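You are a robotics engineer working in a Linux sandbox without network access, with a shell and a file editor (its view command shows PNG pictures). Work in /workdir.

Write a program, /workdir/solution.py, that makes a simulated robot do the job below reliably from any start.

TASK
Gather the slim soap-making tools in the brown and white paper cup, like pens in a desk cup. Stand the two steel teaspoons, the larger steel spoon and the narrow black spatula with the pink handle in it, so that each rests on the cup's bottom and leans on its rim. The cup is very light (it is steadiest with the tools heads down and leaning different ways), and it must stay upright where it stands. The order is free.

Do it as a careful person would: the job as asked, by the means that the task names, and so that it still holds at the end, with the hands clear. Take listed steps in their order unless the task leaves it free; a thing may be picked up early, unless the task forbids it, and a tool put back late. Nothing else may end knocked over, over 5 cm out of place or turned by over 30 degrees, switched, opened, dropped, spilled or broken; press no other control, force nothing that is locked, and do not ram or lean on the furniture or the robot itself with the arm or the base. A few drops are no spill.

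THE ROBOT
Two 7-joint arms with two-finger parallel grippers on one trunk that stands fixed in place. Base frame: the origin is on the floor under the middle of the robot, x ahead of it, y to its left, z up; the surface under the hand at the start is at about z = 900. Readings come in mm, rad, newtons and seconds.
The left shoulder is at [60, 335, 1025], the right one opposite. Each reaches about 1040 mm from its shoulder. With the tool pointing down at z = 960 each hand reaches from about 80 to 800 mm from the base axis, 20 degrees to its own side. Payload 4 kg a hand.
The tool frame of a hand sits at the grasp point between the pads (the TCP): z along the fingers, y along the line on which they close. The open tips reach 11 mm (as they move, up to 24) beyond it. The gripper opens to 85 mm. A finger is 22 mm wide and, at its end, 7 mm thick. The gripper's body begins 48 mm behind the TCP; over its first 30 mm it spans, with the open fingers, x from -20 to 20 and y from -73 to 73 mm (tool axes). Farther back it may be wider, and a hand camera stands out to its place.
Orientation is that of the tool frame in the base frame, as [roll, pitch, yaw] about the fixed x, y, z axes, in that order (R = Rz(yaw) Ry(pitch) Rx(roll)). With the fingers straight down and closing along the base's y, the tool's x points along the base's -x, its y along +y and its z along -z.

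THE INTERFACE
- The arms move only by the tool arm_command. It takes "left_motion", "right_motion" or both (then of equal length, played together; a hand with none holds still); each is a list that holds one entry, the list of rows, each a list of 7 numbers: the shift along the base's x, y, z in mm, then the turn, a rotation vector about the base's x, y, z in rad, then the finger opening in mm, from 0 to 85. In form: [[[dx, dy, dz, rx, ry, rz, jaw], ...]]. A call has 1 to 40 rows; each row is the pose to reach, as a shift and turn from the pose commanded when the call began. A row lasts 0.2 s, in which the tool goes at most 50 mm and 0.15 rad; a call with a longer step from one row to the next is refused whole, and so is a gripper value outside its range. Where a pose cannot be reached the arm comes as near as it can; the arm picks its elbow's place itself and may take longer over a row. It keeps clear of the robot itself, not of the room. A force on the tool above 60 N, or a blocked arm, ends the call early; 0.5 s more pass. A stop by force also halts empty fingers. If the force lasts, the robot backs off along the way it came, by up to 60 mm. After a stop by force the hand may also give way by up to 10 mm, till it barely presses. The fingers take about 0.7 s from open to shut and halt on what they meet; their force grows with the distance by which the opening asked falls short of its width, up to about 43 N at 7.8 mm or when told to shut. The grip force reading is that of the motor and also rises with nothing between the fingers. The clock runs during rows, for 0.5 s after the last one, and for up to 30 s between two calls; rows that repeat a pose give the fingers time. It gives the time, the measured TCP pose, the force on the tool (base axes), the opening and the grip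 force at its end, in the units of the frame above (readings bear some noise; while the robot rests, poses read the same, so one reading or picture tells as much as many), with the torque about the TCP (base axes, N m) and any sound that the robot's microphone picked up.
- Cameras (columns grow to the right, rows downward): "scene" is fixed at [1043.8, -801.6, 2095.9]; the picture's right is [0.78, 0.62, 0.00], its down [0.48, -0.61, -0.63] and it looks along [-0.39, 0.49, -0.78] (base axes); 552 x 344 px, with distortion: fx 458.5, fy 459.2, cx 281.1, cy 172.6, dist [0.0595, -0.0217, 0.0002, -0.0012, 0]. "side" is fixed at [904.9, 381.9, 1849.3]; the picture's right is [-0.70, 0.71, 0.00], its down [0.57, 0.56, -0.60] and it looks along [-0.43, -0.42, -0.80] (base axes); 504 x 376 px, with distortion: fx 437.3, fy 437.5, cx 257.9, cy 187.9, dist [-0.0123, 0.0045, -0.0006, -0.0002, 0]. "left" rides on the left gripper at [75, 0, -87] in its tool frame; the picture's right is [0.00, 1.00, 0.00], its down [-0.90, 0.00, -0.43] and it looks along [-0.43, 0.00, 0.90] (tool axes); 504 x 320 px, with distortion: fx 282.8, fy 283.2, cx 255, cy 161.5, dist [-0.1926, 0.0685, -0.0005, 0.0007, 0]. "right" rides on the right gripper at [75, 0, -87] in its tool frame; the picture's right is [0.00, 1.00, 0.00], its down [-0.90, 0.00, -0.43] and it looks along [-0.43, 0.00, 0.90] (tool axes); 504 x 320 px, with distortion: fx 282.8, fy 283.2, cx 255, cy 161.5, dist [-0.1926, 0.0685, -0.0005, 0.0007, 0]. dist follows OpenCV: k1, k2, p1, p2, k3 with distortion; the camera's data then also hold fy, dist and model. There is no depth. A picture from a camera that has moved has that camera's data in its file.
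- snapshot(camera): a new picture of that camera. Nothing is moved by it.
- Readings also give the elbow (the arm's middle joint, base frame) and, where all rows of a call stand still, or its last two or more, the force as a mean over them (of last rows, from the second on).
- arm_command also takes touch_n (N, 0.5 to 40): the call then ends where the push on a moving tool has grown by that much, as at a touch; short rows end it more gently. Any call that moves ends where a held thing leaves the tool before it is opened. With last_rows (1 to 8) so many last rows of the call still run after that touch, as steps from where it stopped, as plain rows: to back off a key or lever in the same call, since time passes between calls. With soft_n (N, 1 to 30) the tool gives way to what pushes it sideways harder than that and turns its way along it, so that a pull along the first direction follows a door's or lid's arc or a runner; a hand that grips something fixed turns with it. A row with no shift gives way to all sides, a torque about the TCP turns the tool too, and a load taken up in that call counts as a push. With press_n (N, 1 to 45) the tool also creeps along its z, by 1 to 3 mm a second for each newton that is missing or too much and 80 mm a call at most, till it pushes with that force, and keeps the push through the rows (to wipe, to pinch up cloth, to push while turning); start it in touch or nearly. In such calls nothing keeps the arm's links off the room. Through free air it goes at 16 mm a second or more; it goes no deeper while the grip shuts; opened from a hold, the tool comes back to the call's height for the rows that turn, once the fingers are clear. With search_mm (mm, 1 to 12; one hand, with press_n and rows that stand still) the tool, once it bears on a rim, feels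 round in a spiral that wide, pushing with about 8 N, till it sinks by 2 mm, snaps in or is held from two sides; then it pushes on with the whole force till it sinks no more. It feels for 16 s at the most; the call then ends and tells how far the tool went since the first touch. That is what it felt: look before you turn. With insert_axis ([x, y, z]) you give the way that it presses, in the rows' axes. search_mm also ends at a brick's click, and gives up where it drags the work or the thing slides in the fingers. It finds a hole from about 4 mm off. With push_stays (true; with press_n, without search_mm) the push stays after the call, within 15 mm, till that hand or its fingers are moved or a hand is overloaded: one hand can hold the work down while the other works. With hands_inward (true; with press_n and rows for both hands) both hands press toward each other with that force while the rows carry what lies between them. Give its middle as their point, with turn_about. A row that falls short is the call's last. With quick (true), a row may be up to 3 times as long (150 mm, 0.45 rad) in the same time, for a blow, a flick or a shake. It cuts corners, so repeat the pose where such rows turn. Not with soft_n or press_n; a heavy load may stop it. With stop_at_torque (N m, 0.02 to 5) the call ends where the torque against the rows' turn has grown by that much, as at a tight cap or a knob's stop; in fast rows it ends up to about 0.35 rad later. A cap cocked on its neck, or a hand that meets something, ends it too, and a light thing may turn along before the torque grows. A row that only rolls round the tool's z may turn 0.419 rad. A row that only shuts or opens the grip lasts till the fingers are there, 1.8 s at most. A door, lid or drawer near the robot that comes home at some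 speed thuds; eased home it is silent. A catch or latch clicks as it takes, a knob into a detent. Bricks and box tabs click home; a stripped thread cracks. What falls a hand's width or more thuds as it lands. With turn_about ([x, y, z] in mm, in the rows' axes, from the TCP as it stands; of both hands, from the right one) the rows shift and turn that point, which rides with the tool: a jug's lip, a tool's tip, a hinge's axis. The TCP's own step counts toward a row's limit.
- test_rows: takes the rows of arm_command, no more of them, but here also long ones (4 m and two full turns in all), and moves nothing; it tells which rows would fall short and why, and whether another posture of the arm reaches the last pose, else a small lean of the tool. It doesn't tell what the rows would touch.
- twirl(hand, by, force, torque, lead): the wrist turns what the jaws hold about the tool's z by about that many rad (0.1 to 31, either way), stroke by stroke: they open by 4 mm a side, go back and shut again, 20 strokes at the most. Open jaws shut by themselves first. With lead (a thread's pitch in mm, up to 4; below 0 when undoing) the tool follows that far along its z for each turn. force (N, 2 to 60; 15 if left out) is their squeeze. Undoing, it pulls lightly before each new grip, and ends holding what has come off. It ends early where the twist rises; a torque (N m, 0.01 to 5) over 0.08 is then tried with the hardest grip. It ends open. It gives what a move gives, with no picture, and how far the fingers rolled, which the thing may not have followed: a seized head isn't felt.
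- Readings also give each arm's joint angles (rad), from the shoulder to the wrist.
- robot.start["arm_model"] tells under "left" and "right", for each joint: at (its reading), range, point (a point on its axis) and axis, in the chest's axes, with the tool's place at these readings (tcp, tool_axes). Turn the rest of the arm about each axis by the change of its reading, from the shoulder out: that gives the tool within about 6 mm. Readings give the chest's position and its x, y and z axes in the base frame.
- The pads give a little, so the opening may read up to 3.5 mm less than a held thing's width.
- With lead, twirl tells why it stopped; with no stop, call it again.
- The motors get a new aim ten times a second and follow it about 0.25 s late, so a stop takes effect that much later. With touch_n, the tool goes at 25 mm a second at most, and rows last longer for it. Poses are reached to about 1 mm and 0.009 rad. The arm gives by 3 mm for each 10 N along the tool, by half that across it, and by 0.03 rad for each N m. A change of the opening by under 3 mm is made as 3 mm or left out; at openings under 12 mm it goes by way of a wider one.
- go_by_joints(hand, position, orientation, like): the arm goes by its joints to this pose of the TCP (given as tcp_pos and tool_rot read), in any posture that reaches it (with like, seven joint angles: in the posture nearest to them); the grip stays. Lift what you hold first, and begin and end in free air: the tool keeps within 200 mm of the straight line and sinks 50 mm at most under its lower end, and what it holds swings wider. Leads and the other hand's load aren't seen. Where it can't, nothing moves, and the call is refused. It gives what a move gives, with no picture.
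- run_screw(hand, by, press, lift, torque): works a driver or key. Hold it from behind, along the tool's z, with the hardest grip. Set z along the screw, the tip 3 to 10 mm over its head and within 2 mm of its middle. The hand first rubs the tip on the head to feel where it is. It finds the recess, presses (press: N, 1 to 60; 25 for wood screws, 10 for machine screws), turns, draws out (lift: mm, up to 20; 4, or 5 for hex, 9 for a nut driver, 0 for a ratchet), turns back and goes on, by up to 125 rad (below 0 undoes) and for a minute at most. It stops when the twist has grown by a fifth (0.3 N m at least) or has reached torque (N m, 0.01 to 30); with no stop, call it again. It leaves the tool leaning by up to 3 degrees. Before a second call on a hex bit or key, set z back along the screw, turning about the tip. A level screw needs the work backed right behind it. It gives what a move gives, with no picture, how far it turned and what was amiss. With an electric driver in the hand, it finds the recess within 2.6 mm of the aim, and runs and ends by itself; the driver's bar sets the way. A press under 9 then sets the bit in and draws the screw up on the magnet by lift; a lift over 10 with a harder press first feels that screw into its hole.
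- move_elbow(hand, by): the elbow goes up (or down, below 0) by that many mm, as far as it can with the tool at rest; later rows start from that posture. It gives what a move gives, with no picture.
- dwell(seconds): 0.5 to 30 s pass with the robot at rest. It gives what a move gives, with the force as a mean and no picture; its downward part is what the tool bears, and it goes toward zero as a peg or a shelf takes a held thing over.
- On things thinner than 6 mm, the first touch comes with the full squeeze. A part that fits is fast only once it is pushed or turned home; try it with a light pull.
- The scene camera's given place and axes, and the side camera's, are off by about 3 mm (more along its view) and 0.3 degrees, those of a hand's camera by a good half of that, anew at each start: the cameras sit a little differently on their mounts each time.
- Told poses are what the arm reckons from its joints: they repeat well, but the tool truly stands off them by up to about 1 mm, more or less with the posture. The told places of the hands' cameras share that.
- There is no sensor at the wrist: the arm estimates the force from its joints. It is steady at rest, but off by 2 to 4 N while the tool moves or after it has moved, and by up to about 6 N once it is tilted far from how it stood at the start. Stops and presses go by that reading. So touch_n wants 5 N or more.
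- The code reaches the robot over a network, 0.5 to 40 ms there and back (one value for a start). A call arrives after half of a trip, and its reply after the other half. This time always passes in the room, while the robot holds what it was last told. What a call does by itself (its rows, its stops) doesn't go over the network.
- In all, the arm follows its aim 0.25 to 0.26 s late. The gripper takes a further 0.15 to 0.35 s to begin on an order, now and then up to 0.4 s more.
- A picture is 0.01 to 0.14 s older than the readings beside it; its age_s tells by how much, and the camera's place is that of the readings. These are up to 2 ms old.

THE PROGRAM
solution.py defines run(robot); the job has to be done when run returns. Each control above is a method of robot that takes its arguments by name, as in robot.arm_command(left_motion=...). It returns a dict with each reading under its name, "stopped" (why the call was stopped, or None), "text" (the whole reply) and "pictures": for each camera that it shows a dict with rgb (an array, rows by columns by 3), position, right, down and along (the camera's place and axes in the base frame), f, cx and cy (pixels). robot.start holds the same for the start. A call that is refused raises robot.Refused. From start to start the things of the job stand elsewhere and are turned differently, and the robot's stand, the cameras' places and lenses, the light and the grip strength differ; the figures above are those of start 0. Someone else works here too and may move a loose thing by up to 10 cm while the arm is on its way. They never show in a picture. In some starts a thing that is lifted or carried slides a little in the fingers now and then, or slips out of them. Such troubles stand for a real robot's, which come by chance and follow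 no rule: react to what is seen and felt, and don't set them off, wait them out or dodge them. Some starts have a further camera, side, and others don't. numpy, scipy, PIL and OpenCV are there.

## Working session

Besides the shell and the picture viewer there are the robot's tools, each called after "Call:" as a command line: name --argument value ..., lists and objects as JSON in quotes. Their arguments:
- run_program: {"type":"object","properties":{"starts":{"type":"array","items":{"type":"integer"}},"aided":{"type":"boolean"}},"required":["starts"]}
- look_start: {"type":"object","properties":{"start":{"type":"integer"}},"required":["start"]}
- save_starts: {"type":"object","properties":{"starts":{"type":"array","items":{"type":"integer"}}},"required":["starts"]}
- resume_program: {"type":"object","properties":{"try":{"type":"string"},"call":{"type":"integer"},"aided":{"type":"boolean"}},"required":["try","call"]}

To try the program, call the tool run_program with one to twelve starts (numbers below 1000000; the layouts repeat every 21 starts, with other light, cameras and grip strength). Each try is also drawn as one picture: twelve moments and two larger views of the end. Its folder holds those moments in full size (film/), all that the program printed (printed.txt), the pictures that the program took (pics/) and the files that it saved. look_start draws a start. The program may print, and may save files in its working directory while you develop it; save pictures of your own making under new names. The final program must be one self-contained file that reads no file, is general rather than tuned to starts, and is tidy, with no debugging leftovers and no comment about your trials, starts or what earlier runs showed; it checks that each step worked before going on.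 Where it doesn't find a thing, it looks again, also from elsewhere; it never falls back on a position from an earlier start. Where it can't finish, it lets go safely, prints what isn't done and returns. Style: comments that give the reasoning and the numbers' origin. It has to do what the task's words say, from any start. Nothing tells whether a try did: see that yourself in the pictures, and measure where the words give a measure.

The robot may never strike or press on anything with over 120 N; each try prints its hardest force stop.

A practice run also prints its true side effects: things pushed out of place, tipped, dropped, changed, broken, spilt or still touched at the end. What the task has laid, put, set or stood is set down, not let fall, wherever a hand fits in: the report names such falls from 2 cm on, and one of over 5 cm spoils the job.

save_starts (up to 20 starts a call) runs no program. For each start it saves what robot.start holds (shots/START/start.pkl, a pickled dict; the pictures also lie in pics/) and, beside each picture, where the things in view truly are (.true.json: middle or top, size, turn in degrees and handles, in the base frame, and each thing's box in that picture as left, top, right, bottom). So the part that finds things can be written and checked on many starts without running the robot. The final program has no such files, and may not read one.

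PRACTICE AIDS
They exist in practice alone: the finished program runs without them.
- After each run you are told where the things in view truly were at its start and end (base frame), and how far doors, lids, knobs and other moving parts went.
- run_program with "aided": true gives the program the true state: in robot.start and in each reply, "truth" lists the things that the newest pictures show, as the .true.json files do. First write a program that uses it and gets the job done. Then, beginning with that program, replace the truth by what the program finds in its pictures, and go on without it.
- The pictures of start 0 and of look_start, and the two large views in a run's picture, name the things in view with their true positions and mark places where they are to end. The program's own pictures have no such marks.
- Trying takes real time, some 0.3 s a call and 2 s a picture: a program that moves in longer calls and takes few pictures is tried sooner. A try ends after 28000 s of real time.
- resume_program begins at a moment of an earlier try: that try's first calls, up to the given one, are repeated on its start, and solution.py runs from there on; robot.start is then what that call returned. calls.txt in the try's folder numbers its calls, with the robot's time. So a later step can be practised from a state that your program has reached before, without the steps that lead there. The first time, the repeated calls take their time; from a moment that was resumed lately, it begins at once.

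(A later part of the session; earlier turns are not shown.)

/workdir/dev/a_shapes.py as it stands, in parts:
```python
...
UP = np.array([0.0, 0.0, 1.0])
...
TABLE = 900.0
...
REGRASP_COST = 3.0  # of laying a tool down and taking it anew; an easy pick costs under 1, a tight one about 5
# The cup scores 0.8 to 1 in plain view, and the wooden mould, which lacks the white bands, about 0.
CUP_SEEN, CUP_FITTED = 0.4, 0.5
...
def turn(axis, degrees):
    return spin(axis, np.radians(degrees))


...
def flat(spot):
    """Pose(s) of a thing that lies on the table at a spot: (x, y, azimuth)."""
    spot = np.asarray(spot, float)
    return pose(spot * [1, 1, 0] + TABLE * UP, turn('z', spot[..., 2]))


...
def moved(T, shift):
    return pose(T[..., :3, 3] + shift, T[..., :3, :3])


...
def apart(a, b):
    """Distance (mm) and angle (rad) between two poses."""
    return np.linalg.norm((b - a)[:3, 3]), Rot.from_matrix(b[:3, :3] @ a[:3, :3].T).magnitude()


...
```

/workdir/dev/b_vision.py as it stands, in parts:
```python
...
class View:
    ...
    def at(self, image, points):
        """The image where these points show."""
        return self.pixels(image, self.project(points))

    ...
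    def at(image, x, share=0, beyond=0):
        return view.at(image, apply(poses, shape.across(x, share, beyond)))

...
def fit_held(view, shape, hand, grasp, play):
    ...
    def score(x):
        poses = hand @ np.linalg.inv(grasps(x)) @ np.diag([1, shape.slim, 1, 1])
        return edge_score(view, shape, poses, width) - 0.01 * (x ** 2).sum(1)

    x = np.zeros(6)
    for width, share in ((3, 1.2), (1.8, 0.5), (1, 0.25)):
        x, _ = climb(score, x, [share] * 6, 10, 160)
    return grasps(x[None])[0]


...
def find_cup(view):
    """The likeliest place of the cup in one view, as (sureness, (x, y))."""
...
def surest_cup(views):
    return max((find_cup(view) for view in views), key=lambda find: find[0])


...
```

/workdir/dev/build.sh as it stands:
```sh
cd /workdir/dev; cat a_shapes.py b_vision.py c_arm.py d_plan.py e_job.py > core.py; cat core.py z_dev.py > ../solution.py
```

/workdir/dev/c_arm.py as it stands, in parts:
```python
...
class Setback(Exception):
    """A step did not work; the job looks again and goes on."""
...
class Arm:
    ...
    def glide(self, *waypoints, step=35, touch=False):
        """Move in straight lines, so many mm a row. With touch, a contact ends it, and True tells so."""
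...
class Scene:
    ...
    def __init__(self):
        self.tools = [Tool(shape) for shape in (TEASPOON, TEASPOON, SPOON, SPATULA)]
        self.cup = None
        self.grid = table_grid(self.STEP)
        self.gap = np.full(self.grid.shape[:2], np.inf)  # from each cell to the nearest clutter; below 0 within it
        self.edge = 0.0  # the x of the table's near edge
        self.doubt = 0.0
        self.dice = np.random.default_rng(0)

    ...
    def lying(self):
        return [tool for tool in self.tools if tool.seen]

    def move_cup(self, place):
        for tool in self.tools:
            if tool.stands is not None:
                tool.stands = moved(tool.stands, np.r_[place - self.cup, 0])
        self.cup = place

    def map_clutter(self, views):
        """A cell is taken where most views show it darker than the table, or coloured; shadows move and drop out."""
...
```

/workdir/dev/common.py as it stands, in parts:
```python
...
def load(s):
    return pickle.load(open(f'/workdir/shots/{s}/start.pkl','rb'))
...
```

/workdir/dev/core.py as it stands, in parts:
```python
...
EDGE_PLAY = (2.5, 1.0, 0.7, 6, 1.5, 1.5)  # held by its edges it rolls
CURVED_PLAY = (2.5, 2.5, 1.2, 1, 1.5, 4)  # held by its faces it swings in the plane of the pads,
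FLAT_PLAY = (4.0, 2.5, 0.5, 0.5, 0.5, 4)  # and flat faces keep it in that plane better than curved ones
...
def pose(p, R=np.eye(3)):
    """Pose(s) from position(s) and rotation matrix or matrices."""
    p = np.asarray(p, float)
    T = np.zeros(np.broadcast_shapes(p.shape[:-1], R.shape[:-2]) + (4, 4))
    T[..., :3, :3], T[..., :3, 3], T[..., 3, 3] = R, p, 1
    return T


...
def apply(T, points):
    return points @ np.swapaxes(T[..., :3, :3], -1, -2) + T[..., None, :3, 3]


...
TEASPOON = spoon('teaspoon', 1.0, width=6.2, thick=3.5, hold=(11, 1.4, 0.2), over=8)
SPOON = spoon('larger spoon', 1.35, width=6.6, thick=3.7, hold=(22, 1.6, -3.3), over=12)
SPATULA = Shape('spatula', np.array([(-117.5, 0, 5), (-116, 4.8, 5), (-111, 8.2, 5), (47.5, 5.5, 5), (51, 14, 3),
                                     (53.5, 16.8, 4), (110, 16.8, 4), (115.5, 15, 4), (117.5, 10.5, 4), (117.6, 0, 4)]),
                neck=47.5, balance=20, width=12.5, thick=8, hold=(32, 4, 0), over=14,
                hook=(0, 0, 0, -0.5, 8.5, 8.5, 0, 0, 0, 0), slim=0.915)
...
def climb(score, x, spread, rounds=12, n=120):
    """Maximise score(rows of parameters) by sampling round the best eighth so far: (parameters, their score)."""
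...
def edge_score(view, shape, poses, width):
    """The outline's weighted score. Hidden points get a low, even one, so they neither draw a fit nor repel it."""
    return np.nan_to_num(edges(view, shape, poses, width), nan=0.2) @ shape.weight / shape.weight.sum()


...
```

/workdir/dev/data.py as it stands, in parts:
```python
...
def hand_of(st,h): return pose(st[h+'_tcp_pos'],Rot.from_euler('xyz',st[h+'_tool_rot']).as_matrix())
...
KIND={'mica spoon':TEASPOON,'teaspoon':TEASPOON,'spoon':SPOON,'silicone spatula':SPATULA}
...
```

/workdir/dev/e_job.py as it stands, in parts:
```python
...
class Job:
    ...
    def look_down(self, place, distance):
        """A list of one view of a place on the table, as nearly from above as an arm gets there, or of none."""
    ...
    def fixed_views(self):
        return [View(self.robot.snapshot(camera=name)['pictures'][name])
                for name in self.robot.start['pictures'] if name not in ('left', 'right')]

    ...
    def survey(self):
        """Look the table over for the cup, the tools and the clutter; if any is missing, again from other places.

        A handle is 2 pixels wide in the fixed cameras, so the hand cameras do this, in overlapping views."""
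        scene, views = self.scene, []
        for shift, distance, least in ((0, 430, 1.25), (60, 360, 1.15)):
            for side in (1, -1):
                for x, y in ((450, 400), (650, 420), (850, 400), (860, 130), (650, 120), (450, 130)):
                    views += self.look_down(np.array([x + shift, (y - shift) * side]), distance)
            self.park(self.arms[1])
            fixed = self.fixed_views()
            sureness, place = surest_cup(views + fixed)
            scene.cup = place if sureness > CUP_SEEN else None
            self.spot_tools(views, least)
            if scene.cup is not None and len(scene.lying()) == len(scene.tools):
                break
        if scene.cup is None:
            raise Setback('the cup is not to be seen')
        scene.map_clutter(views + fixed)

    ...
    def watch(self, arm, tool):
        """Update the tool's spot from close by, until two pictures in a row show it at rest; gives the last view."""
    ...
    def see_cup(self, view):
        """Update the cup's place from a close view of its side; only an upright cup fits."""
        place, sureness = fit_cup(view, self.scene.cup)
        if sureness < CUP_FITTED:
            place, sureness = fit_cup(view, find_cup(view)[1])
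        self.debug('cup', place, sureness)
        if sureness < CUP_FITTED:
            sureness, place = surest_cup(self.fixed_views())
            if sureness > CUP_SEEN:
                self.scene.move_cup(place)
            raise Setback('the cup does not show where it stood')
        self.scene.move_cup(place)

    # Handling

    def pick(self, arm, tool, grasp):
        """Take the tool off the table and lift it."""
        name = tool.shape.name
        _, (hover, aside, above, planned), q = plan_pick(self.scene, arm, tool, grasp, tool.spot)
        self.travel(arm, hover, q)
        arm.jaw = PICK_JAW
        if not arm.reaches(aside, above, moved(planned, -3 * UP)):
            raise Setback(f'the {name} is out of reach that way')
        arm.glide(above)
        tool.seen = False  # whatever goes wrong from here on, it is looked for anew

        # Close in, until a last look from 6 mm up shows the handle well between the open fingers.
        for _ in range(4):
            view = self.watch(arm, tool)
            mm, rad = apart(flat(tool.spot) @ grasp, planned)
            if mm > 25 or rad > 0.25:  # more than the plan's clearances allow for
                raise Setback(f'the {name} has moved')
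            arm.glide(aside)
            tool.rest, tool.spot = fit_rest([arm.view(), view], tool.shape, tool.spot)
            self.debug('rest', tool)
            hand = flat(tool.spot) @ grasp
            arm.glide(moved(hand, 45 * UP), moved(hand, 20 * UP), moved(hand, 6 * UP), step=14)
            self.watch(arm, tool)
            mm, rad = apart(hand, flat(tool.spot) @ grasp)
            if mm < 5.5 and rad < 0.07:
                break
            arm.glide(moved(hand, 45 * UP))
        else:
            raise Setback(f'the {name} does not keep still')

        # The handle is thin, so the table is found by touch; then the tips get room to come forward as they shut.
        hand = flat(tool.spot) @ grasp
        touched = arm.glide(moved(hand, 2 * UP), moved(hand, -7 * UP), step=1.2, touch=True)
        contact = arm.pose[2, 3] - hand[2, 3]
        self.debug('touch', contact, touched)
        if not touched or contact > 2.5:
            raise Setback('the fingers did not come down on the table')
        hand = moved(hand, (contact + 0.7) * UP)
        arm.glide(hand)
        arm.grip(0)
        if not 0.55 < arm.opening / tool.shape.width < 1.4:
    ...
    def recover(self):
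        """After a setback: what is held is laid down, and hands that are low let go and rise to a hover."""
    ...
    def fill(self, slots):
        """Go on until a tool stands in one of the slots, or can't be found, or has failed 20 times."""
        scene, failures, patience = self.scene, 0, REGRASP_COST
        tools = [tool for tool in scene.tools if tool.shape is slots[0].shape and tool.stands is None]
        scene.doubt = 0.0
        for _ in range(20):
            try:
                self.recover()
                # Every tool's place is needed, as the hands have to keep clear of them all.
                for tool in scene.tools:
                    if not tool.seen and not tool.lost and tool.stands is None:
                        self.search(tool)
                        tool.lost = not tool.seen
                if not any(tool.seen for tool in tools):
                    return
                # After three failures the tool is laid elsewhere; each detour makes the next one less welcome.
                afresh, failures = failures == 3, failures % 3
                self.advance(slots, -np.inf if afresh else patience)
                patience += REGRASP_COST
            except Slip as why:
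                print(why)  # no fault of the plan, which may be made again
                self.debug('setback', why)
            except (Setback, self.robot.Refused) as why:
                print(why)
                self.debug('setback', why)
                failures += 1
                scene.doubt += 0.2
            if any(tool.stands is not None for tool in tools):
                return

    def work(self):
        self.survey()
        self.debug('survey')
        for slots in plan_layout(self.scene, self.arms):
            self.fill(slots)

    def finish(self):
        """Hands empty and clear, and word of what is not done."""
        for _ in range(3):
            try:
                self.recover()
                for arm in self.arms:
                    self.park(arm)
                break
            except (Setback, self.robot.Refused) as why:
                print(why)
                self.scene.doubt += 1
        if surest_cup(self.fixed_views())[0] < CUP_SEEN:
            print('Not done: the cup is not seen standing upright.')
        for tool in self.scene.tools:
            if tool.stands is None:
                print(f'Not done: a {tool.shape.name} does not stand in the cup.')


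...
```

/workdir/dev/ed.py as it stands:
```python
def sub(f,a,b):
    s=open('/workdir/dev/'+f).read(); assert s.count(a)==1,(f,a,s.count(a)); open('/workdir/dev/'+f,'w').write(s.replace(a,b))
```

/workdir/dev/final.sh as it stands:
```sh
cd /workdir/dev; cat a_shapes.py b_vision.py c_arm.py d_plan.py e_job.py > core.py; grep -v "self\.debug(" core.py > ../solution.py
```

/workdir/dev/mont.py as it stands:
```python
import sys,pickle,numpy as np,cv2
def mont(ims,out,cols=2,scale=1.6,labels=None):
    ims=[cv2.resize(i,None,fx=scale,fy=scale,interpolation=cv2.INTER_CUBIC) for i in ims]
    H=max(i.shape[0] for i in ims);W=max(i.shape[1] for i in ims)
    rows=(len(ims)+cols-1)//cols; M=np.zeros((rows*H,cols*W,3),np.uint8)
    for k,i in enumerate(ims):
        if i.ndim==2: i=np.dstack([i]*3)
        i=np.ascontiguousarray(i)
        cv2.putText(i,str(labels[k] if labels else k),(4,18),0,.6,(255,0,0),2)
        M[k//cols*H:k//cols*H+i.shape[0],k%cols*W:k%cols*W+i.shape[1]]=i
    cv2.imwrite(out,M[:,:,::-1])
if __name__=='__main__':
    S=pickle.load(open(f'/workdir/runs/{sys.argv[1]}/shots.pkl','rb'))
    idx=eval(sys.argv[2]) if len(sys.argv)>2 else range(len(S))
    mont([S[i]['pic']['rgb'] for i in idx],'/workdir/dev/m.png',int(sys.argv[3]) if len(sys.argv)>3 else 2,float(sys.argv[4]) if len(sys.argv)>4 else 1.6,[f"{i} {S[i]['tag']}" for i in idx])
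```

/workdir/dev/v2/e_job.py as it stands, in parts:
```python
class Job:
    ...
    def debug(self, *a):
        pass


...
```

View /workdir/dev/m.png

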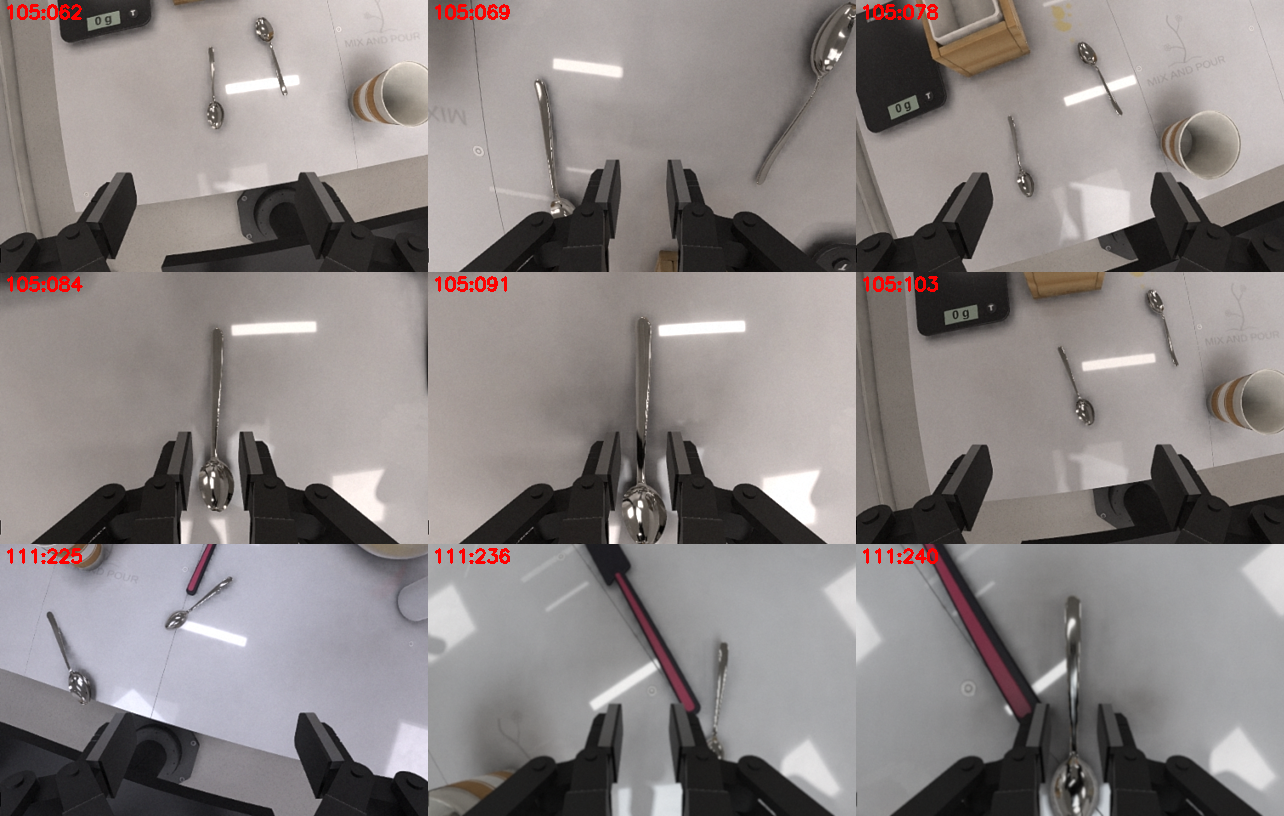

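```bash
cd /workdir/dev; python3 - <<'E'
from ed import sub
sub('e_job.py','''        # Close in, until a last look from 6 mm up shows the handle well between the open fingers.
        for _ in range(4):''','''        # Two views place the tool best. A last look from 6 mm up, which seldom shows its ends, only has to find
        # the handle still well between the open fingers.
        for _ in range(4):''')
sub('e_job.py','''            hand = flat(tool.spot) @ grasp
            arm.glide(moved(hand, 45 * UP), moved(hand, 20 * UP), moved(hand, 6 * UP), step=14)
            self.watch(arm, tool)
            mm, rad = apart(hand, flat(tool.spot) @ grasp)
            if mm < 5.5 and rad < 0.07:
                break
''','''            spot, hand = tool.spot, flat(tool.spot) @ grasp
            arm.glide(moved(hand, 45 * UP), moved(hand, 20 * UP), moved(hand, 6 * UP), step=14)
            self.watch(arm, tool)
            along, across, turned = np.abs((tool.spot - spot) @ turn('z', spot[2]))
            if along < 9 and across < 4 and turned < 4:
                break
''')
sub('e_job.py','''        hand = flat(tool.spot) @ grasp
        touched = ''','''        touched = ''')
sub('e_job.py','''        if sureness < CUP_FITTED:
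            sureness, place = surest_cup(self.fixed_views())
            if sureness > CUP_SEEN:
                self.scene.move_cup(place)
            raise Setback('the cup does not show where it stood')
        self.scene.move_cup(place)
''','''        if sureness < CUP_FITTED:
            self.scene.cup_seen = False
            raise Setback('the cup does not show where it stood')
        self.scene.move_cup(place)

    def search_cup(self):
        """Look for the upright cup with the fixed cameras, then from beside: its bands don't show from above."""
        scene = self.scene
        scene.cup_seen = False
        for aside in (None, (0, -200), (0, 200), (-120, -250), (-120, 250)):
            views = self.fixed_views() if aside is None else self.look_down(scene.cup + aside, 400)
            sureness, place = surest_cup(views)
            self.debug('search_cup', sureness, place)
            if sureness > CUP_SEEN:
                scene.move_cup(place)
                return
''')
sub('b_vision.py',"for view in views), key=lambda find: find[0])","for view in views), key=lambda find: find[0], default=(0.0, None))")
sub('c_arm.py','''        self.cup = None
        self.grid''','''        self.cup = None  # its (x, y)
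        self.cup_seen = False  # the latest look showed it upright there
        self.grid''')
sub('c_arm.py',"        self.cup = place\n\n    def map_clutter","        self.cup, self.cup_seen = place, True\n\n    def map_clutter")
sub('e_job.py',"            scene.cup = place if sureness > CUP_SEEN else None\n","            if sureness > CUP_SEEN:\n                scene.move_cup(place)\n")
sub('e_job.py',"            if scene.cup is not None and len(scene.lying())","            if scene.cup_seen and len(scene.lying())")
sub('e_job.py',"        if scene.cup is None:\n            raise","        if not scene.cup_seen:\n            raise")
sub('e_job.py','''                self.recover()
                # Every tool's''','''                self.recover()
                if not scene.cup_seen:
                    self.search_cup()
                # Every tool's''')
sub('e_job.py','''                if not any(tool.seen for tool in tools):
                    return
''','''                if not scene.cup_seen or not any(tool.seen for tool in tools):
                    return
''')
sub('e_job.py','''        """Go on until a tool stands in one of the slots, or can't be found, or has failed 20 times."""''','''        """Go on until a tool stands in one of the slots, it or the cup can't be found, or it has failed 20 times."""''')
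sub('e_job.py','''            self.fill(slots)

    def finish''','''            self.fill(slots)
        self.search_cup()

    def finish''')
sub('e_job.py',"        if surest_cup(self.fixed_views())[0] < CUP_SEEN:\n","        if not self.scene.cup_seen:\n")
sub('a_shapes.py',"# The cup scores 0.8 to 1 in plain view, and the wooden mould, which lacks the white bands, about 0.","# The cup scores 0.7 to 1 from the side and less from above; the wooden mould, which has no bands, about 0.")
E
sh build.sh; awk 'length>120{print FILENAME": "FNR": "length}' [a-e]_*.py
cat > t43.py <<'E'
# cup sureness against the viewing angle, and the best false cup
from data import *
import sys
A=[];F=[]
for r,i,s,sh,v in views(sys.argv[1],['look_down']):
    sc=pickle.load(open(f'/workdir/runs/{r}/scene.pkl','rb')); c=np.r_[sc['cup'],TABLE+56]; q,p=find_cup(v)
    if np.linalg.norm(p-sc['cup'])>15: F.append(round(q,2)); q=0
    if np.isfinite(v.at(v.bright,(c+np.array([[0,0,50],[0,0,-50],[0,40,0],[0,-40,0]]))[None])).all(): A.append((np.linalg.norm((v.pos-c)[:2]),q))
A=np.array(A)
for a in range(60,400,40): m=A[(A[:,0]>=a)&(A[:,0]<a+40),1]; print(a,len(m),np.percentile(m,[0,10,50]) if len(m) else '')
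print('false',sorted(F)[-8:])
E
python3 t43.py '02[35]*'
```

```text
60 6 [0. 0. 0.]
100 11 [0. 0. 0.]
140 10 [0.   0.   0.26]
180 14 [0.53 0.57 0.65]
220 3 [0.69 0.69 0.7 ]
260 7 [0.86 0.88 0.92]
300 4 [0.91 0.92 0.95]
340 4 [0.87 0.89 0.97]
380 0 
false [0.16, 0.16, 0.17, 0.19, 0.2, 0.2, 0.21, 0.23]
```

```bash
cd /workdir/dev; python3 - <<'E'
from ed import sub
sub('e_job.py',"(None, (0, -200), (0, 200), (-120, -250), (-120, 250))","(None, (0, -230), (0, 230), (-120, -230), (-120, 230))")
E
sh build.sh
```

```text
(no output)
```

Call:
run_program --starts '[112,115,111,105]' --aided true

```text
start 112: the program ran to its end; ended at 497 s after 263 calls; force stops 0; side effects: none; picture: runs/027_start112/film.png
truly, at the start (base frame, mm): mica spoon middle [387.0, 193.0, 907.0], turned -160.0 degrees; used cup top [750.0, -26.0, 905.0], turned 177.0 degrees; teaspoon middle [641.0, 115.0, 907.0], turned -51.0 degrees; spoon middle [522.0, -41.0, 909.0], turned 40.0 degrees; silicone spatula middle [414.0, -420.0, 904.0], turned -128.0 degrees; used paper cup middle [750.0, -26.0, 956.0], turned 177.0 degrees
truly, at the end (base frame, mm): mica spoon middle [763.0, -52.0, 973.0], turned 150.0 degrees; used cup top [750.0, -26.0, 905.0], turned 177.0 degrees; teaspoon middle [738.0, -49.0, 972.0], turned 91.0 degrees; spoon middle [777.0, -1.0, 996.0], turned -149.0 degrees; silicone spatula middle [725.0, -2.0, 1017.0], turned 143.0 degrees; used paper cup middle [750.0, -26.0, 956.0], turned 177.0 degrees; nozzle cap middle [654.0, -632.0, 1061.0], turned -70.0 degrees; titanium dioxide bottle middle [654.0, -632.0, 975.0], turned -70.0 degrees; digital scale tare button middle [644.0, 380.0, 919.0], slid to -0.0 (shut 0.0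, open 2.0)
truly, parts that move: digital scale tare button slides from 0 (shut) to 2 (open) mm: -0 at the start, -0 to -0 on the way, -0 at the end; timer dial turns from 0 (shut) to 355 (open) degrees: 0 at the start, 0 to 0 on the way, 0 at the end

start 115: the program ran to its end; ended at 418 s after 245 calls; force stops 0; side effects: none; picture: runs/027_start115/film.png
truly, at the start (base frame, mm): mica spoon middle [452.0, 221.0, 907.0], turned 148.0 degrees; used cup top [540.0, -69.0, 905.0], turned 81.0 degrees; teaspoon middle [430.0, 42.0, 907.0], turned 102.0 degrees; spoon middle [445.0, -357.0, 909.0], turned 148.0 degrees; silicone spatula middle [616.0, -171.0, 904.0], turned -170.0 degrees; used paper cup middle [540.0, -69.0, 956.0], turned 81.0 degrees; nozzle cap middle [654.0, -582.0, 1061.0], turned -70.0 degrees
truly, at the end (base frame, mm): mica spoon middle [549.0, -97.0, 974.0], turned 135.0 degrees; used cup top [540.0, -69.0, 905.0], turned 81.0 degrees; teaspoon middle [530.0, -92.0, 972.0], turned 90.0 degrees; spoon middle [566.0, -43.0, 996.0], turned -147.0 degrees; silicone spatula middle [513.0, -45.0, 1019.0], turned 143.0 degrees; used paper cup middle [540.0, -69.0, 956.0], turned 81.0 degrees; nozzle cap middle [654.0, -582.0, 1061.0], turned -70.0 degrees; titanium dioxide bottle middle [654.0, -582.0, 975.0], turned -70.0 degrees
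truly, parts that move: digital scale tare button slides from 0 (shut) to 2 (open) mm: -0 at the start, -0 to -0 on the way, -0 at the end; timer dial turns from 0 (shut) to 355 (open) degrees: 0 at the start, 0 to 0 on the way, 0 at the end
the teaspoon slipped out of the fingers

start 111: the program ran to its end; ended at 476 s after 262 calls; force stops 0; side effects: none; picture: runs/027_start111/film.png
truly, at the start (base frame, mm): mica spoon middle [742.0, 211.0, 907.0], turned -2.0 degrees; used cup top [619.0, 70.0, 905.0], turned 85.0 degrees; teaspoon middle [553.0, 265.0, 907.0], turned 69.0 degrees; spoon middle [431.0, 50.0, 909.0], turned -135.0 degrees; silicone spatula middle [706.0, -147.0, 904.0], turned 174.0 degrees; used paper cup middle [619.0, 70.0, 956.0], turned 85.0 degrees
truly, at the end (base frame, mm): mica spoon middle [600.0, 45.0, 973.0], turned 29.0 degrees; teaspoon middle [634.0, 47.0, 972.0], turned -176.0 degrees; spoon middle [646.0, 92.0, 996.0], turned -145.0 degrees; silicone spatula middle [592.0, 89.0, 1018.0], turned 145.0 degrees; used paper cup middle [619.0, 66.0, 956.0], turned 90.0 degrees; nozzle cap middle [704.0, -532.0, 1061.0], turned -70.0 degrees; titanium dioxide bottle middle [704.0, -532.0, 975.0], turned -70.0 degrees; digital scale tare button middle [694.0, 480.0, 919.0], slid to -0.0 (shut 0.0, open 2.0)
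truly, parts that move: digital scale tare button slides from 0 (shut) to 2 (open) mm: -0 at the start, -0 to -0 on the way, -0 at the end; timer dial turns from 0 (shut) to 355 (open) degrees: 0 at the start, 0 to 0 on the way, 0 at the end

start 105: the program ran to its end; ended at 482 s after 288 calls; force stops 0; side effects: none; picture: runs/027_start105/film.png
truly, at the start (base frame, mm): mica spoon middle [499.0, 267.0, 907.0], turned 177.0 degrees; teaspoon middle [585.0, 158.0, 907.0], turned 9.0 degrees; spoon middle [559.0, -403.0, 909.0], turned 58.0 degrees; silicone spatula middle [848.0, -112.0, 904.0], turned 54.0 degrees; used paper cup middle [483.0, 6.0, 956.0], turned 163.0 degrees; digital scale tare button middle [694.0, 380.0, 919.0], slid to -0.0 (shut 0.0, open 2.0)
truly, at the end (base frame, mm): mica spoon middle [498.0, -23.0, 974.0], turned 114.0 degrees; teaspoon middle [480.0, -22.0, 973.0], turned 105.0 degrees; spoon middle [507.0, 28.0, 994.0], turned -171.0 degrees; silicone spatula middle [453.0, 20.0, 1018.0], turned 163.0 degrees; used paper cup middle [485.0, 4.0, 956.0], turned 164.0 degrees; nozzle cap middle [704.0, -632.0, 1061.0], turned -70.0 degrees; digital scale tare button middle [694.0, 380.0, 919.0], slid to -0.0 (shut 0.0, open 2.0); titanium dioxide bottle middle [704.0, -632.0, 975.0], turned -70.0 degrees
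truly, parts that move: digital scale tare button slides from 0 (shut) to 2 (open) mm: -0 at the start, -0 to -0 on the way, -0 at the end; timer dial turns from 0 (shut) to 355 (open) degrees: 0 at the start, 0 to 0 on the way, 0 at the end
the larger spoon slipped out of the fingers
the larger spoon slipped out of the fingers
the larger spoon slipped out of the fingers
```

```bash
cd /workdir/dev; python3 sm.py '027*'; grep -h search_cup ../runs/027*/log.txt; grep -E " (fill|meet|held|taken|watch_from|cup|over|down|leant|after|STOP) " ../runs/027_start111/log.txt | head -28 | sed 's/  */ /g; s/foot/f/g' | cut -c1-210
```

```text
== 027_start105 cup [485.0, 4.0] tilt 0 | mica r30 az-64 z69 f-2 t81 | teas r26 az-101 z68 f-3 t78 | spoo r33 az47 z89 f-7 t85 | sili r36 az153 z113 f-2 t92
     234.4 setback the larger spoon slipped out of the fingers #45
     282.9 setback the larger spoon slipped out of the fingers #52
     312.0 setback the larger spoon slipped out of the fingers #59
     386.9 down 3.44 left open 3.1 E [ 5.9 -6.3 1.2] tilt -1.29 
    minq 0.57 minfound 1.45 afters [0.3, 0.3, 0.3, 0.3]
== 027_start111 cup [619.0, 66.0] tilt 0 | mica r28 az-132 z68 f-3 t82 | teas r24 az-52 z67 f-5 t83 | spoo r37 az44 z91 f-4 t76 | sili r35 az140 z113 f-3 t91
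     187.2 fill teaspoon 10.41 0.99 right tilt 54 cam 1 False #40
     221.4 held right open 5.1 E [-11.4 0.8 -0.4] tilt 13.9 E [-11.6 0.7 -0.3] tilt 13.85 #48
     228.3 taken left open 3.5 E [-11.5 -0.5 -5.1] tilt 4.95 #49
     254.8 over left open 3.2 E [-10.9 -1.5 -5.9] tilt 4.97 E [-10.3 -5.7 -6.3] tilt 5.31 #51
     262.4 down 0.44 left open 3.2 E [-10.6 -5.9 -5.7] tilt 5.22 
     411.4 REFUSED go_by_joints it found no way there; nothing moved
     428.3 down 38.17 left open 7.7 E [-0.3 0.1 -0.1] tilt -0.0 
     430.3 again #78
    minq 0.56 minfound 1.34 afters [0.3, 0.23, 0.3, 0.3]
== 027_start112 cup [750.0, -26.0] tilt 0 | mica r29 az-63 z68 f-3 t82 | teas r26 az-118 z67 f-4 t77 | spoo r37 az43 z91 f-4 t77 | sili r35 az136 z112 f-3 t93
     201.7 fill teaspoon 5.68 0.09 left tilt -1 cam -1 False #41
     431.9 REFUSED go_by_joints it found no way there; nothing moved
    minq 0.51 minfound 1.53 afters [0.3, 0.28, 0.3, 0.3]
== 027_start115 cup [540.0, -69.0] tilt 0 | mica r29 az-72 z69 f-2 t82 | teas r25 az-113 z67 f-4 t77 | spoo r37 az45 z91 f-4 t77 | sili r36 az138 z114 f-2 t89
     84.3 setback the teaspoon slipped out of the fingers #20
     321.1 fill spatula 16.21 0.68 right tilt 1 cam 1 False #61
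     362.0 held right open 12.4 E [-8.6 -0.4 -0.5] tilt 0.3 E [-8.2 -0.8 -0.4] tilt 0.54 #68
     369.1 taken left open 7.2 E [-8.5 -1. -0.3] tilt -0.32 #69
    minq 0.55 minfound 1.47 afters [0.3, 0.29, 0.3, 0.3]
 472.6 search_cup 0.82 [486.1   6.6] #88
 466.6 search_cup 0.63 [621.9  64.9] #85
 475.6 search_cup 0.08 [156.2 677.8] #83
 494.8 search_cup 0.86 [751.5 -26.2] #84
 408.3 search_cup 0.99 [540.  -71.1] #76
 95.2 survey cup [618.9 70.6] edge 375.0 [('tea', [742.0, 212.0, 358.0]), ('tea', [553.0, 265.0, 70.0]), ('lar', [432.0, 50.0, 226.0]), ('spa', [707.0, -146.0, 354.0])] #27
 95.2 fill teaspoon 0.09 0.11 left tilt -1 cam -1 False #27
 134.7 STOP arm_command stopped in row 11 (left hand): the force on the tool changed by as much as was asked; the commanded pose now lies on the row's line, as far along as the tool go
 138.6 meet 1.16 [ 520. 240. 1006.] az 100 pitch 70 phi -55 #33
 151.3 held left open 6.1 E [-0.5 0.5 -0.5] tilt 0.01 E [ 0. 0.3 -0.4] tilt -0.2 #34
 158.0 taken right open 3.2 E [ 0. 0.2 -0. ] tilt 0.14 #35
 164.8 watch_from 1.86 off 0 elev 37 far 270 #35
 171.2 cup [619.2 70.7] 0.95 err [0.2 0.7] #36
 172.8 cup [619.3 70.7] 0.94 err [0.3 0.7] #37
 172.8 over right open 3.2 E [-0.1 0.2 -0.4] tilt -0.21 E [-0.2 1.1 0.4] tilt -0.8 #37
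 180.8 down -0.19 right open 3.2 E [-0.3 0.6 0.6] tilt -1.1 @ cup [619.0, 70.0] tilt 0 | teas r19 az-87 z72 f2 t89 #38
 182.5 leant right open 3.2 E [-0.2 0.5 0.9] tilt -1.02 @ cup [619.0, 70.0] tilt 0 | teas r23 az-80 z72 f2 t85 #39
 187.2 cup [619.2 70.7] 0.95 err [0.2 0.7] #40
 187.2 after 0.3 @ cup [619.0, 70.0] tilt 0 | teas r29 az-72 z69 f-2 t81 #40
 187.2 fill teaspoon 10.41 0.99 right tilt 54 cam 1 False #40
 211.3 meet 16.23 [ 520. -60. 1000.] az -40 pitch 50 phi -45 #47
 221.4 held right open 5.1 E [-11.4 0.8 -0.4] tilt 13.9 E [-11.6 0.7 -0.3] tilt 13.85 #48
 228.3 taken left open 3.5 E [-11.5 -0.5 -5.1] tilt 4.95 #49
 239.8 watch_from 2.37 off -150 elev 37 far 270 #49
 252.7 cup [618. 69.7] 0.96 err [-1. -0.3] #50
 254.8 cup [617.6 69.8] 0.94 err [-1.4 -0.2] #51
 254.8 over left open 3.2 E [-10.9 -1.5 -5.9] tilt 4.97 E [-10.3 -5.7 -6.3] tilt 5.31 #51
 262.4 down 0.44 left open 3.2 E [-10.6 -5.9 -5.7] tilt 5.22 @ cup [619.0, 69.0] tilt 0 | mica r16 az-120 z83 f12 t95 | teas r30 az-46 z68 f-2 t81 #52
 264.0 leant left open 3.2 E [-10.5 -5.7 -6.1] tilt 5.33 @ cup [618.0, 67.0] tilt 0 | mica r27 az-117 z80 f9 t87 | teas r30 az-42 z68 f-2 t80 #53
 268.5 cup [618.2 67.3] 0.97 err [0.2 0.3] #54
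 268.5 after 0.23 @ cup [618.0, 67.0] tilt 0 | mica r29 az-121 z69 f-2 t82 | teas r30 az-42 z68 f-2 t80 #54
 268.5 fill larger spoon 0.35 0.07 right tilt -1 cam -1 False #54
 291.6 STOP arm_command stopped in row 10 (right hand): the force on the tool changed by as much as was asked; the commanded pose now lies on the row's line, as far along as the tool g
```

```bash
cd /workdir/dev; cat > t44.py <<'E'
# in-hand fits against the truth: present and wider variants
from data import *
import sys
SH={'teaspoon':TEASPOON,'larger spoon':SPOON,'spatula':SPATULA}; ZC={TEASPOON:7,SPOON:9.2,SPATULA:4}
def fit2(view,shape,hand,grasp,play,starts,prior):
    pivot = pose(apply(grasp, np.array([[0, 0, 14]]))[0])
    def grasps(x):
        x = x * np.array(play)
        return pivot @ pose(x[:, :3], Rot.from_rotvec(x[:, 3:], degrees=True).as_matrix()) @ np.linalg.inv(pivot) @ grasp
    def score(x):
        return edge_score(view, shape, hand @ np.linalg.inv(grasps(x)) @ np.diag([1, shape.slim, 1, 1]), width) - prior(x)
    F=[]
    for s in starts:
        x=np.array(s,float)
        for width, share in ((3, 1.2), (1.8, 0.5), (1, 0.25)): x, f = climb(score, x, [share] * 6, 10, 160)
        F.append((f,x))
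    return grasps(max(F,key=lambda f:f[0])[1][None])[0]
Z=np.zeros(6); e=np.eye(6); S3=[Z,3*e[0],-3*e[0]]
V={'now':([Z],lambda x:.01*(x**2).sum(1)),
   'rob':(S3,lambda x:.04*np.log1p(x**2/4).sum(1)),
   'rob2':(S3,lambda x:.02*np.log1p(x**2/2).sum(1))}
out=[]
for r,i,s,sh,v in views(sys.argv[1],[sys.argv[2]]):
    shape=SH[sh['shape']]; H=hand_of(sh['st'],sh['holder']); ts=[t for t in sh['truth'] or [] if KIND.get(t['name']) is shape]
    if not ts: continue
    play=EDGE_PLAY if sh['tag']=='held' else FLAT_PLAY if shape is SPATULA else CURVED_PLAY
    def err(g):
        T=H@np.linalg.inv(g); c=apply(T,np.array([[0,0,ZC[shape]]]))[0]; t=min(ts,key=lambda t:np.linalg.norm(t['centre']-c)); return T[:3,:3].T@(t['centre']-c)
    if np.linalg.norm(err(sh['grasp']))>25: continue
    out.append((r[2:3]+'_'+r.split('start')[1],i,shape.name[:3],[err(sh['grasp'])]+[err(fit2(v,shape,H,sh['grasp'],play,*V[k])) for k in V]))
E=np.array([o[3] for o in out]); N=np.linalg.norm(E,axis=2); print(sys.argv[2],len(E))
for k,n in enumerate(['none',*V]): print(n,'rms',np.sqrt((E[:,k]**2).mean(0)),'pct',np.percentile(N[:,k],[50,90,97,100]))
np.set_printoptions(precision=0)
for o,n in zip(out,N):
    if n[1:].max()>5: print(o[:3],*o[3])
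E
(python3 t44.py '02[2-57]*' over > /tmp/a.txt 2>&1 & python3 t44.py '02[2-57]*' held > /tmp/b.txt 2>&1; wait); cat /tmp/a.txt /tmp/b.txt | sed 's/\. / /g; s/\.\]/]/g; s/  */ /g'
```

```text
over 113
none rms [2.93 2.16 1.86] pct [ 1.99 7 10.95 12.53]
now rms [1.69 1.09 1.65] pct [ 1.66 2.91 4.23 13.37]
rob rms [1.67 1.11 1.68] pct [ 1.73 2.99 4.21 13.38]
rob2 rms [1.72 1.12 1.73] pct [ 1.82 3.24 4.26 13.38]
('3_28', 79, 'lar') [ 7 -1 2] [6 1 2] [ 1 1 -2] [ 1 1 -2]
('4_29', 56, 'tea') [ -1 -1 -12] [ -5 -3 -10] [-7 -3 -9] [-7 -3 -9]
('7_111', 51, 'tea') [-11 -2 -6] [-10 -6 -6] [-10 -6 -6] [-10 -6 -6]
held 135
none rms [2.67 0.66 0.86] pct [ 1.38 4.22 7.88 11.39]
now rms [2.43 0.72 0.93] pct [ 1.19 3.71 8.06 11.67]
rob rms [2.29 0.73 0.94] pct [ 1.18 3.73 7.68 11.67]
rob2 rms [2.31 0.71 1.07] pct [ 1.23 4.1 7.68 11.66]
('2_12', 97, 'spa') [-4 -0 -3] [-4 -0 -3] [-4 -0 -3] [-4 -0 -3]
('3_27', 101, 'spa') [-10 0 -3] [-8 0 -3] [-8 0 -3] [-8 0 -3]
('3_39', 74, 'spa') [-8 -0 -2] [-8 -0 -2] [-8 -0 -2] [-8 -0 -2]
('4_26', 82, 'lar') [-7 1 -2] [-7 1 -2] [-7 1 -2] [-7 1 -2]
('4_29', 53, 'tea') [-3 0 0] [-2 0 1] [-2 0 2] [-1 0 6]
('4_31', 98, 'tea') [ 7 -0 -1] [ 7 0 -1] [ 0 -0 -0] [ 0 -0 -0]
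('4_31', 150, 'lar') [8 2 5] [7 1 5] [7 1 5] [7 1 5]
('5_48', 60, 'spa') [-5 -1 -1] [-5 -0 -1] [-5 -0 -1] [-6 -0 -2]
('7_111', 48, 'tea') [-11 1 -0] [-12 1 -0] [-12 1 -0] [-12 1 -0]
('7_111', 74, 'spa') [-3 0 -2] [-5 0 -3] [-5 0 -3] [-5 0 -3]
('7_115', 68, 'spa') [-9 -0 -0] [-8 -1 -0] [-1 -0 -0] [-1 -0 -0]
```

```bash
cd /workdir/dev; python3 - <<'E'
from ed import sub
sub('b_vision.py','''        return edge_score(view, shape, poses, width) - 0.01 * (x ** 2).sum(1)

    x = np.zeros(6)
    for width, share in ((3, 1.2), (1.8, 0.5), (1, 0.25)):
        x, _ = climb(score, x, [share] * 6, 10, 160)
    return grasps(x[None])[0]
''','''        return edge_score(view, shape, poses, width) - 0.04 * np.log1p(x ** 2 / 4).sum(1)

    # A tool may slide lengthwise by several times its play, which leaves its long edges where they were.
    fits = []
    for x in np.outer([0, 3, -3], np.eye(6)[0]):
        for width, share in ((3, 1.2), (1.8, 0.5), (1, 0.25)):
            x, fit = climb(score, x, [share] * 6, 10, 160)
        fits.append((fit, x))
    return grasps(max(fits, key=lambda fit: fit[0])[1][None])[0]
''')
import glob,collections
C=collections.Counter()
for d in sorted(glob.glob('/workdir/runs/02[1-57]*')):
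    last=None;t0=0
    for l in open(d+'/log.txt'):
        w=l.split()
        if len(w)<2: continue
        if w[1] in('shut','meet','held','taken','watch_from','over','down','leant'): last=w[1]
        if w[1]=='setback' and 'slipped' in l: C[last]+=1
        if w[1] in('shut','taken'): C['n_'+w[1]]+=1
print(C)
E
sh build.sh; grep -h -B7 "setback the larger spoon slipped" ../runs/027_start105/log.txt | grep -v "watch\|rest" | sed 's/  */ /g' | cut -c1-170
```

```text
Counter({'n_shut': 174, 'n_taken': 143, 'shut': 14, 'meet': 11, 'taken': 10})
 229.1 STOP arm_command stopped in row 11 (right hand): the force on the tool changed by as much as was asked; the commanded pose now lies on the row's line, as far along
 229.1 touch -1.19 True #44
 231.4 shut right open 7.1 E [ 0.1 0.2 -0.2] tilt 2.78 #45
 232.8 STOP arm_command stopped in row 5 (right hand): the held thing left the tool; the commanded pose is now the measured one
 234.4 setback the larger spoon slipped out of the fingers #45
--
 262.1 STOP arm_command stopped in row 12 (right hand): the force on the tool changed by as much as was asked; the commanded pose now lies on the row's line, as far along
 262.1 touch -1.09 True #51
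 264.2 shut right open 7.1 E [ 0.2 -0.4 0.4] tilt 0.68 #52
 266.0 meet 1.69 [ 580. -240. 1029.] az -120 pitch 70 phi 45 #52
 281.4 STOP go_by_joints stopped (right hand): the held thing left the tool; the commanded pose is now the measured one
 282.9 setback the larger spoon slipped out of the fingers #52
--
 307.0 STOP arm_command stopped in row 11 (right hand): the force on the tool changed by as much as was asked; the commanded pose now lies on the row's line, as far along
 307.0 touch -0.99 True #58
 309.2 shut right open 8.2 E [ 9.4 0.3 -0. ] tilt 13.78 #59
 310.4 STOP arm_command stopped in row 4 (right hand): the held thing left the tool; the commanded pose is now the measured one
 312.0 setback the larger spoon slipped out of the fingers #59
```

```bash
cd /workdir/dev; sh final.sh; awk 'length>120{print FNR": "length}' ../solution.py; grep -c "debug" ../solution.py; python3 -c "import ast;ast.parse(open('/workdir/solution.py').read())"; md5sum ../solution.py
```

```text
0
e9147b24b7ff76966e9472aae9674356  ../solution.py
```

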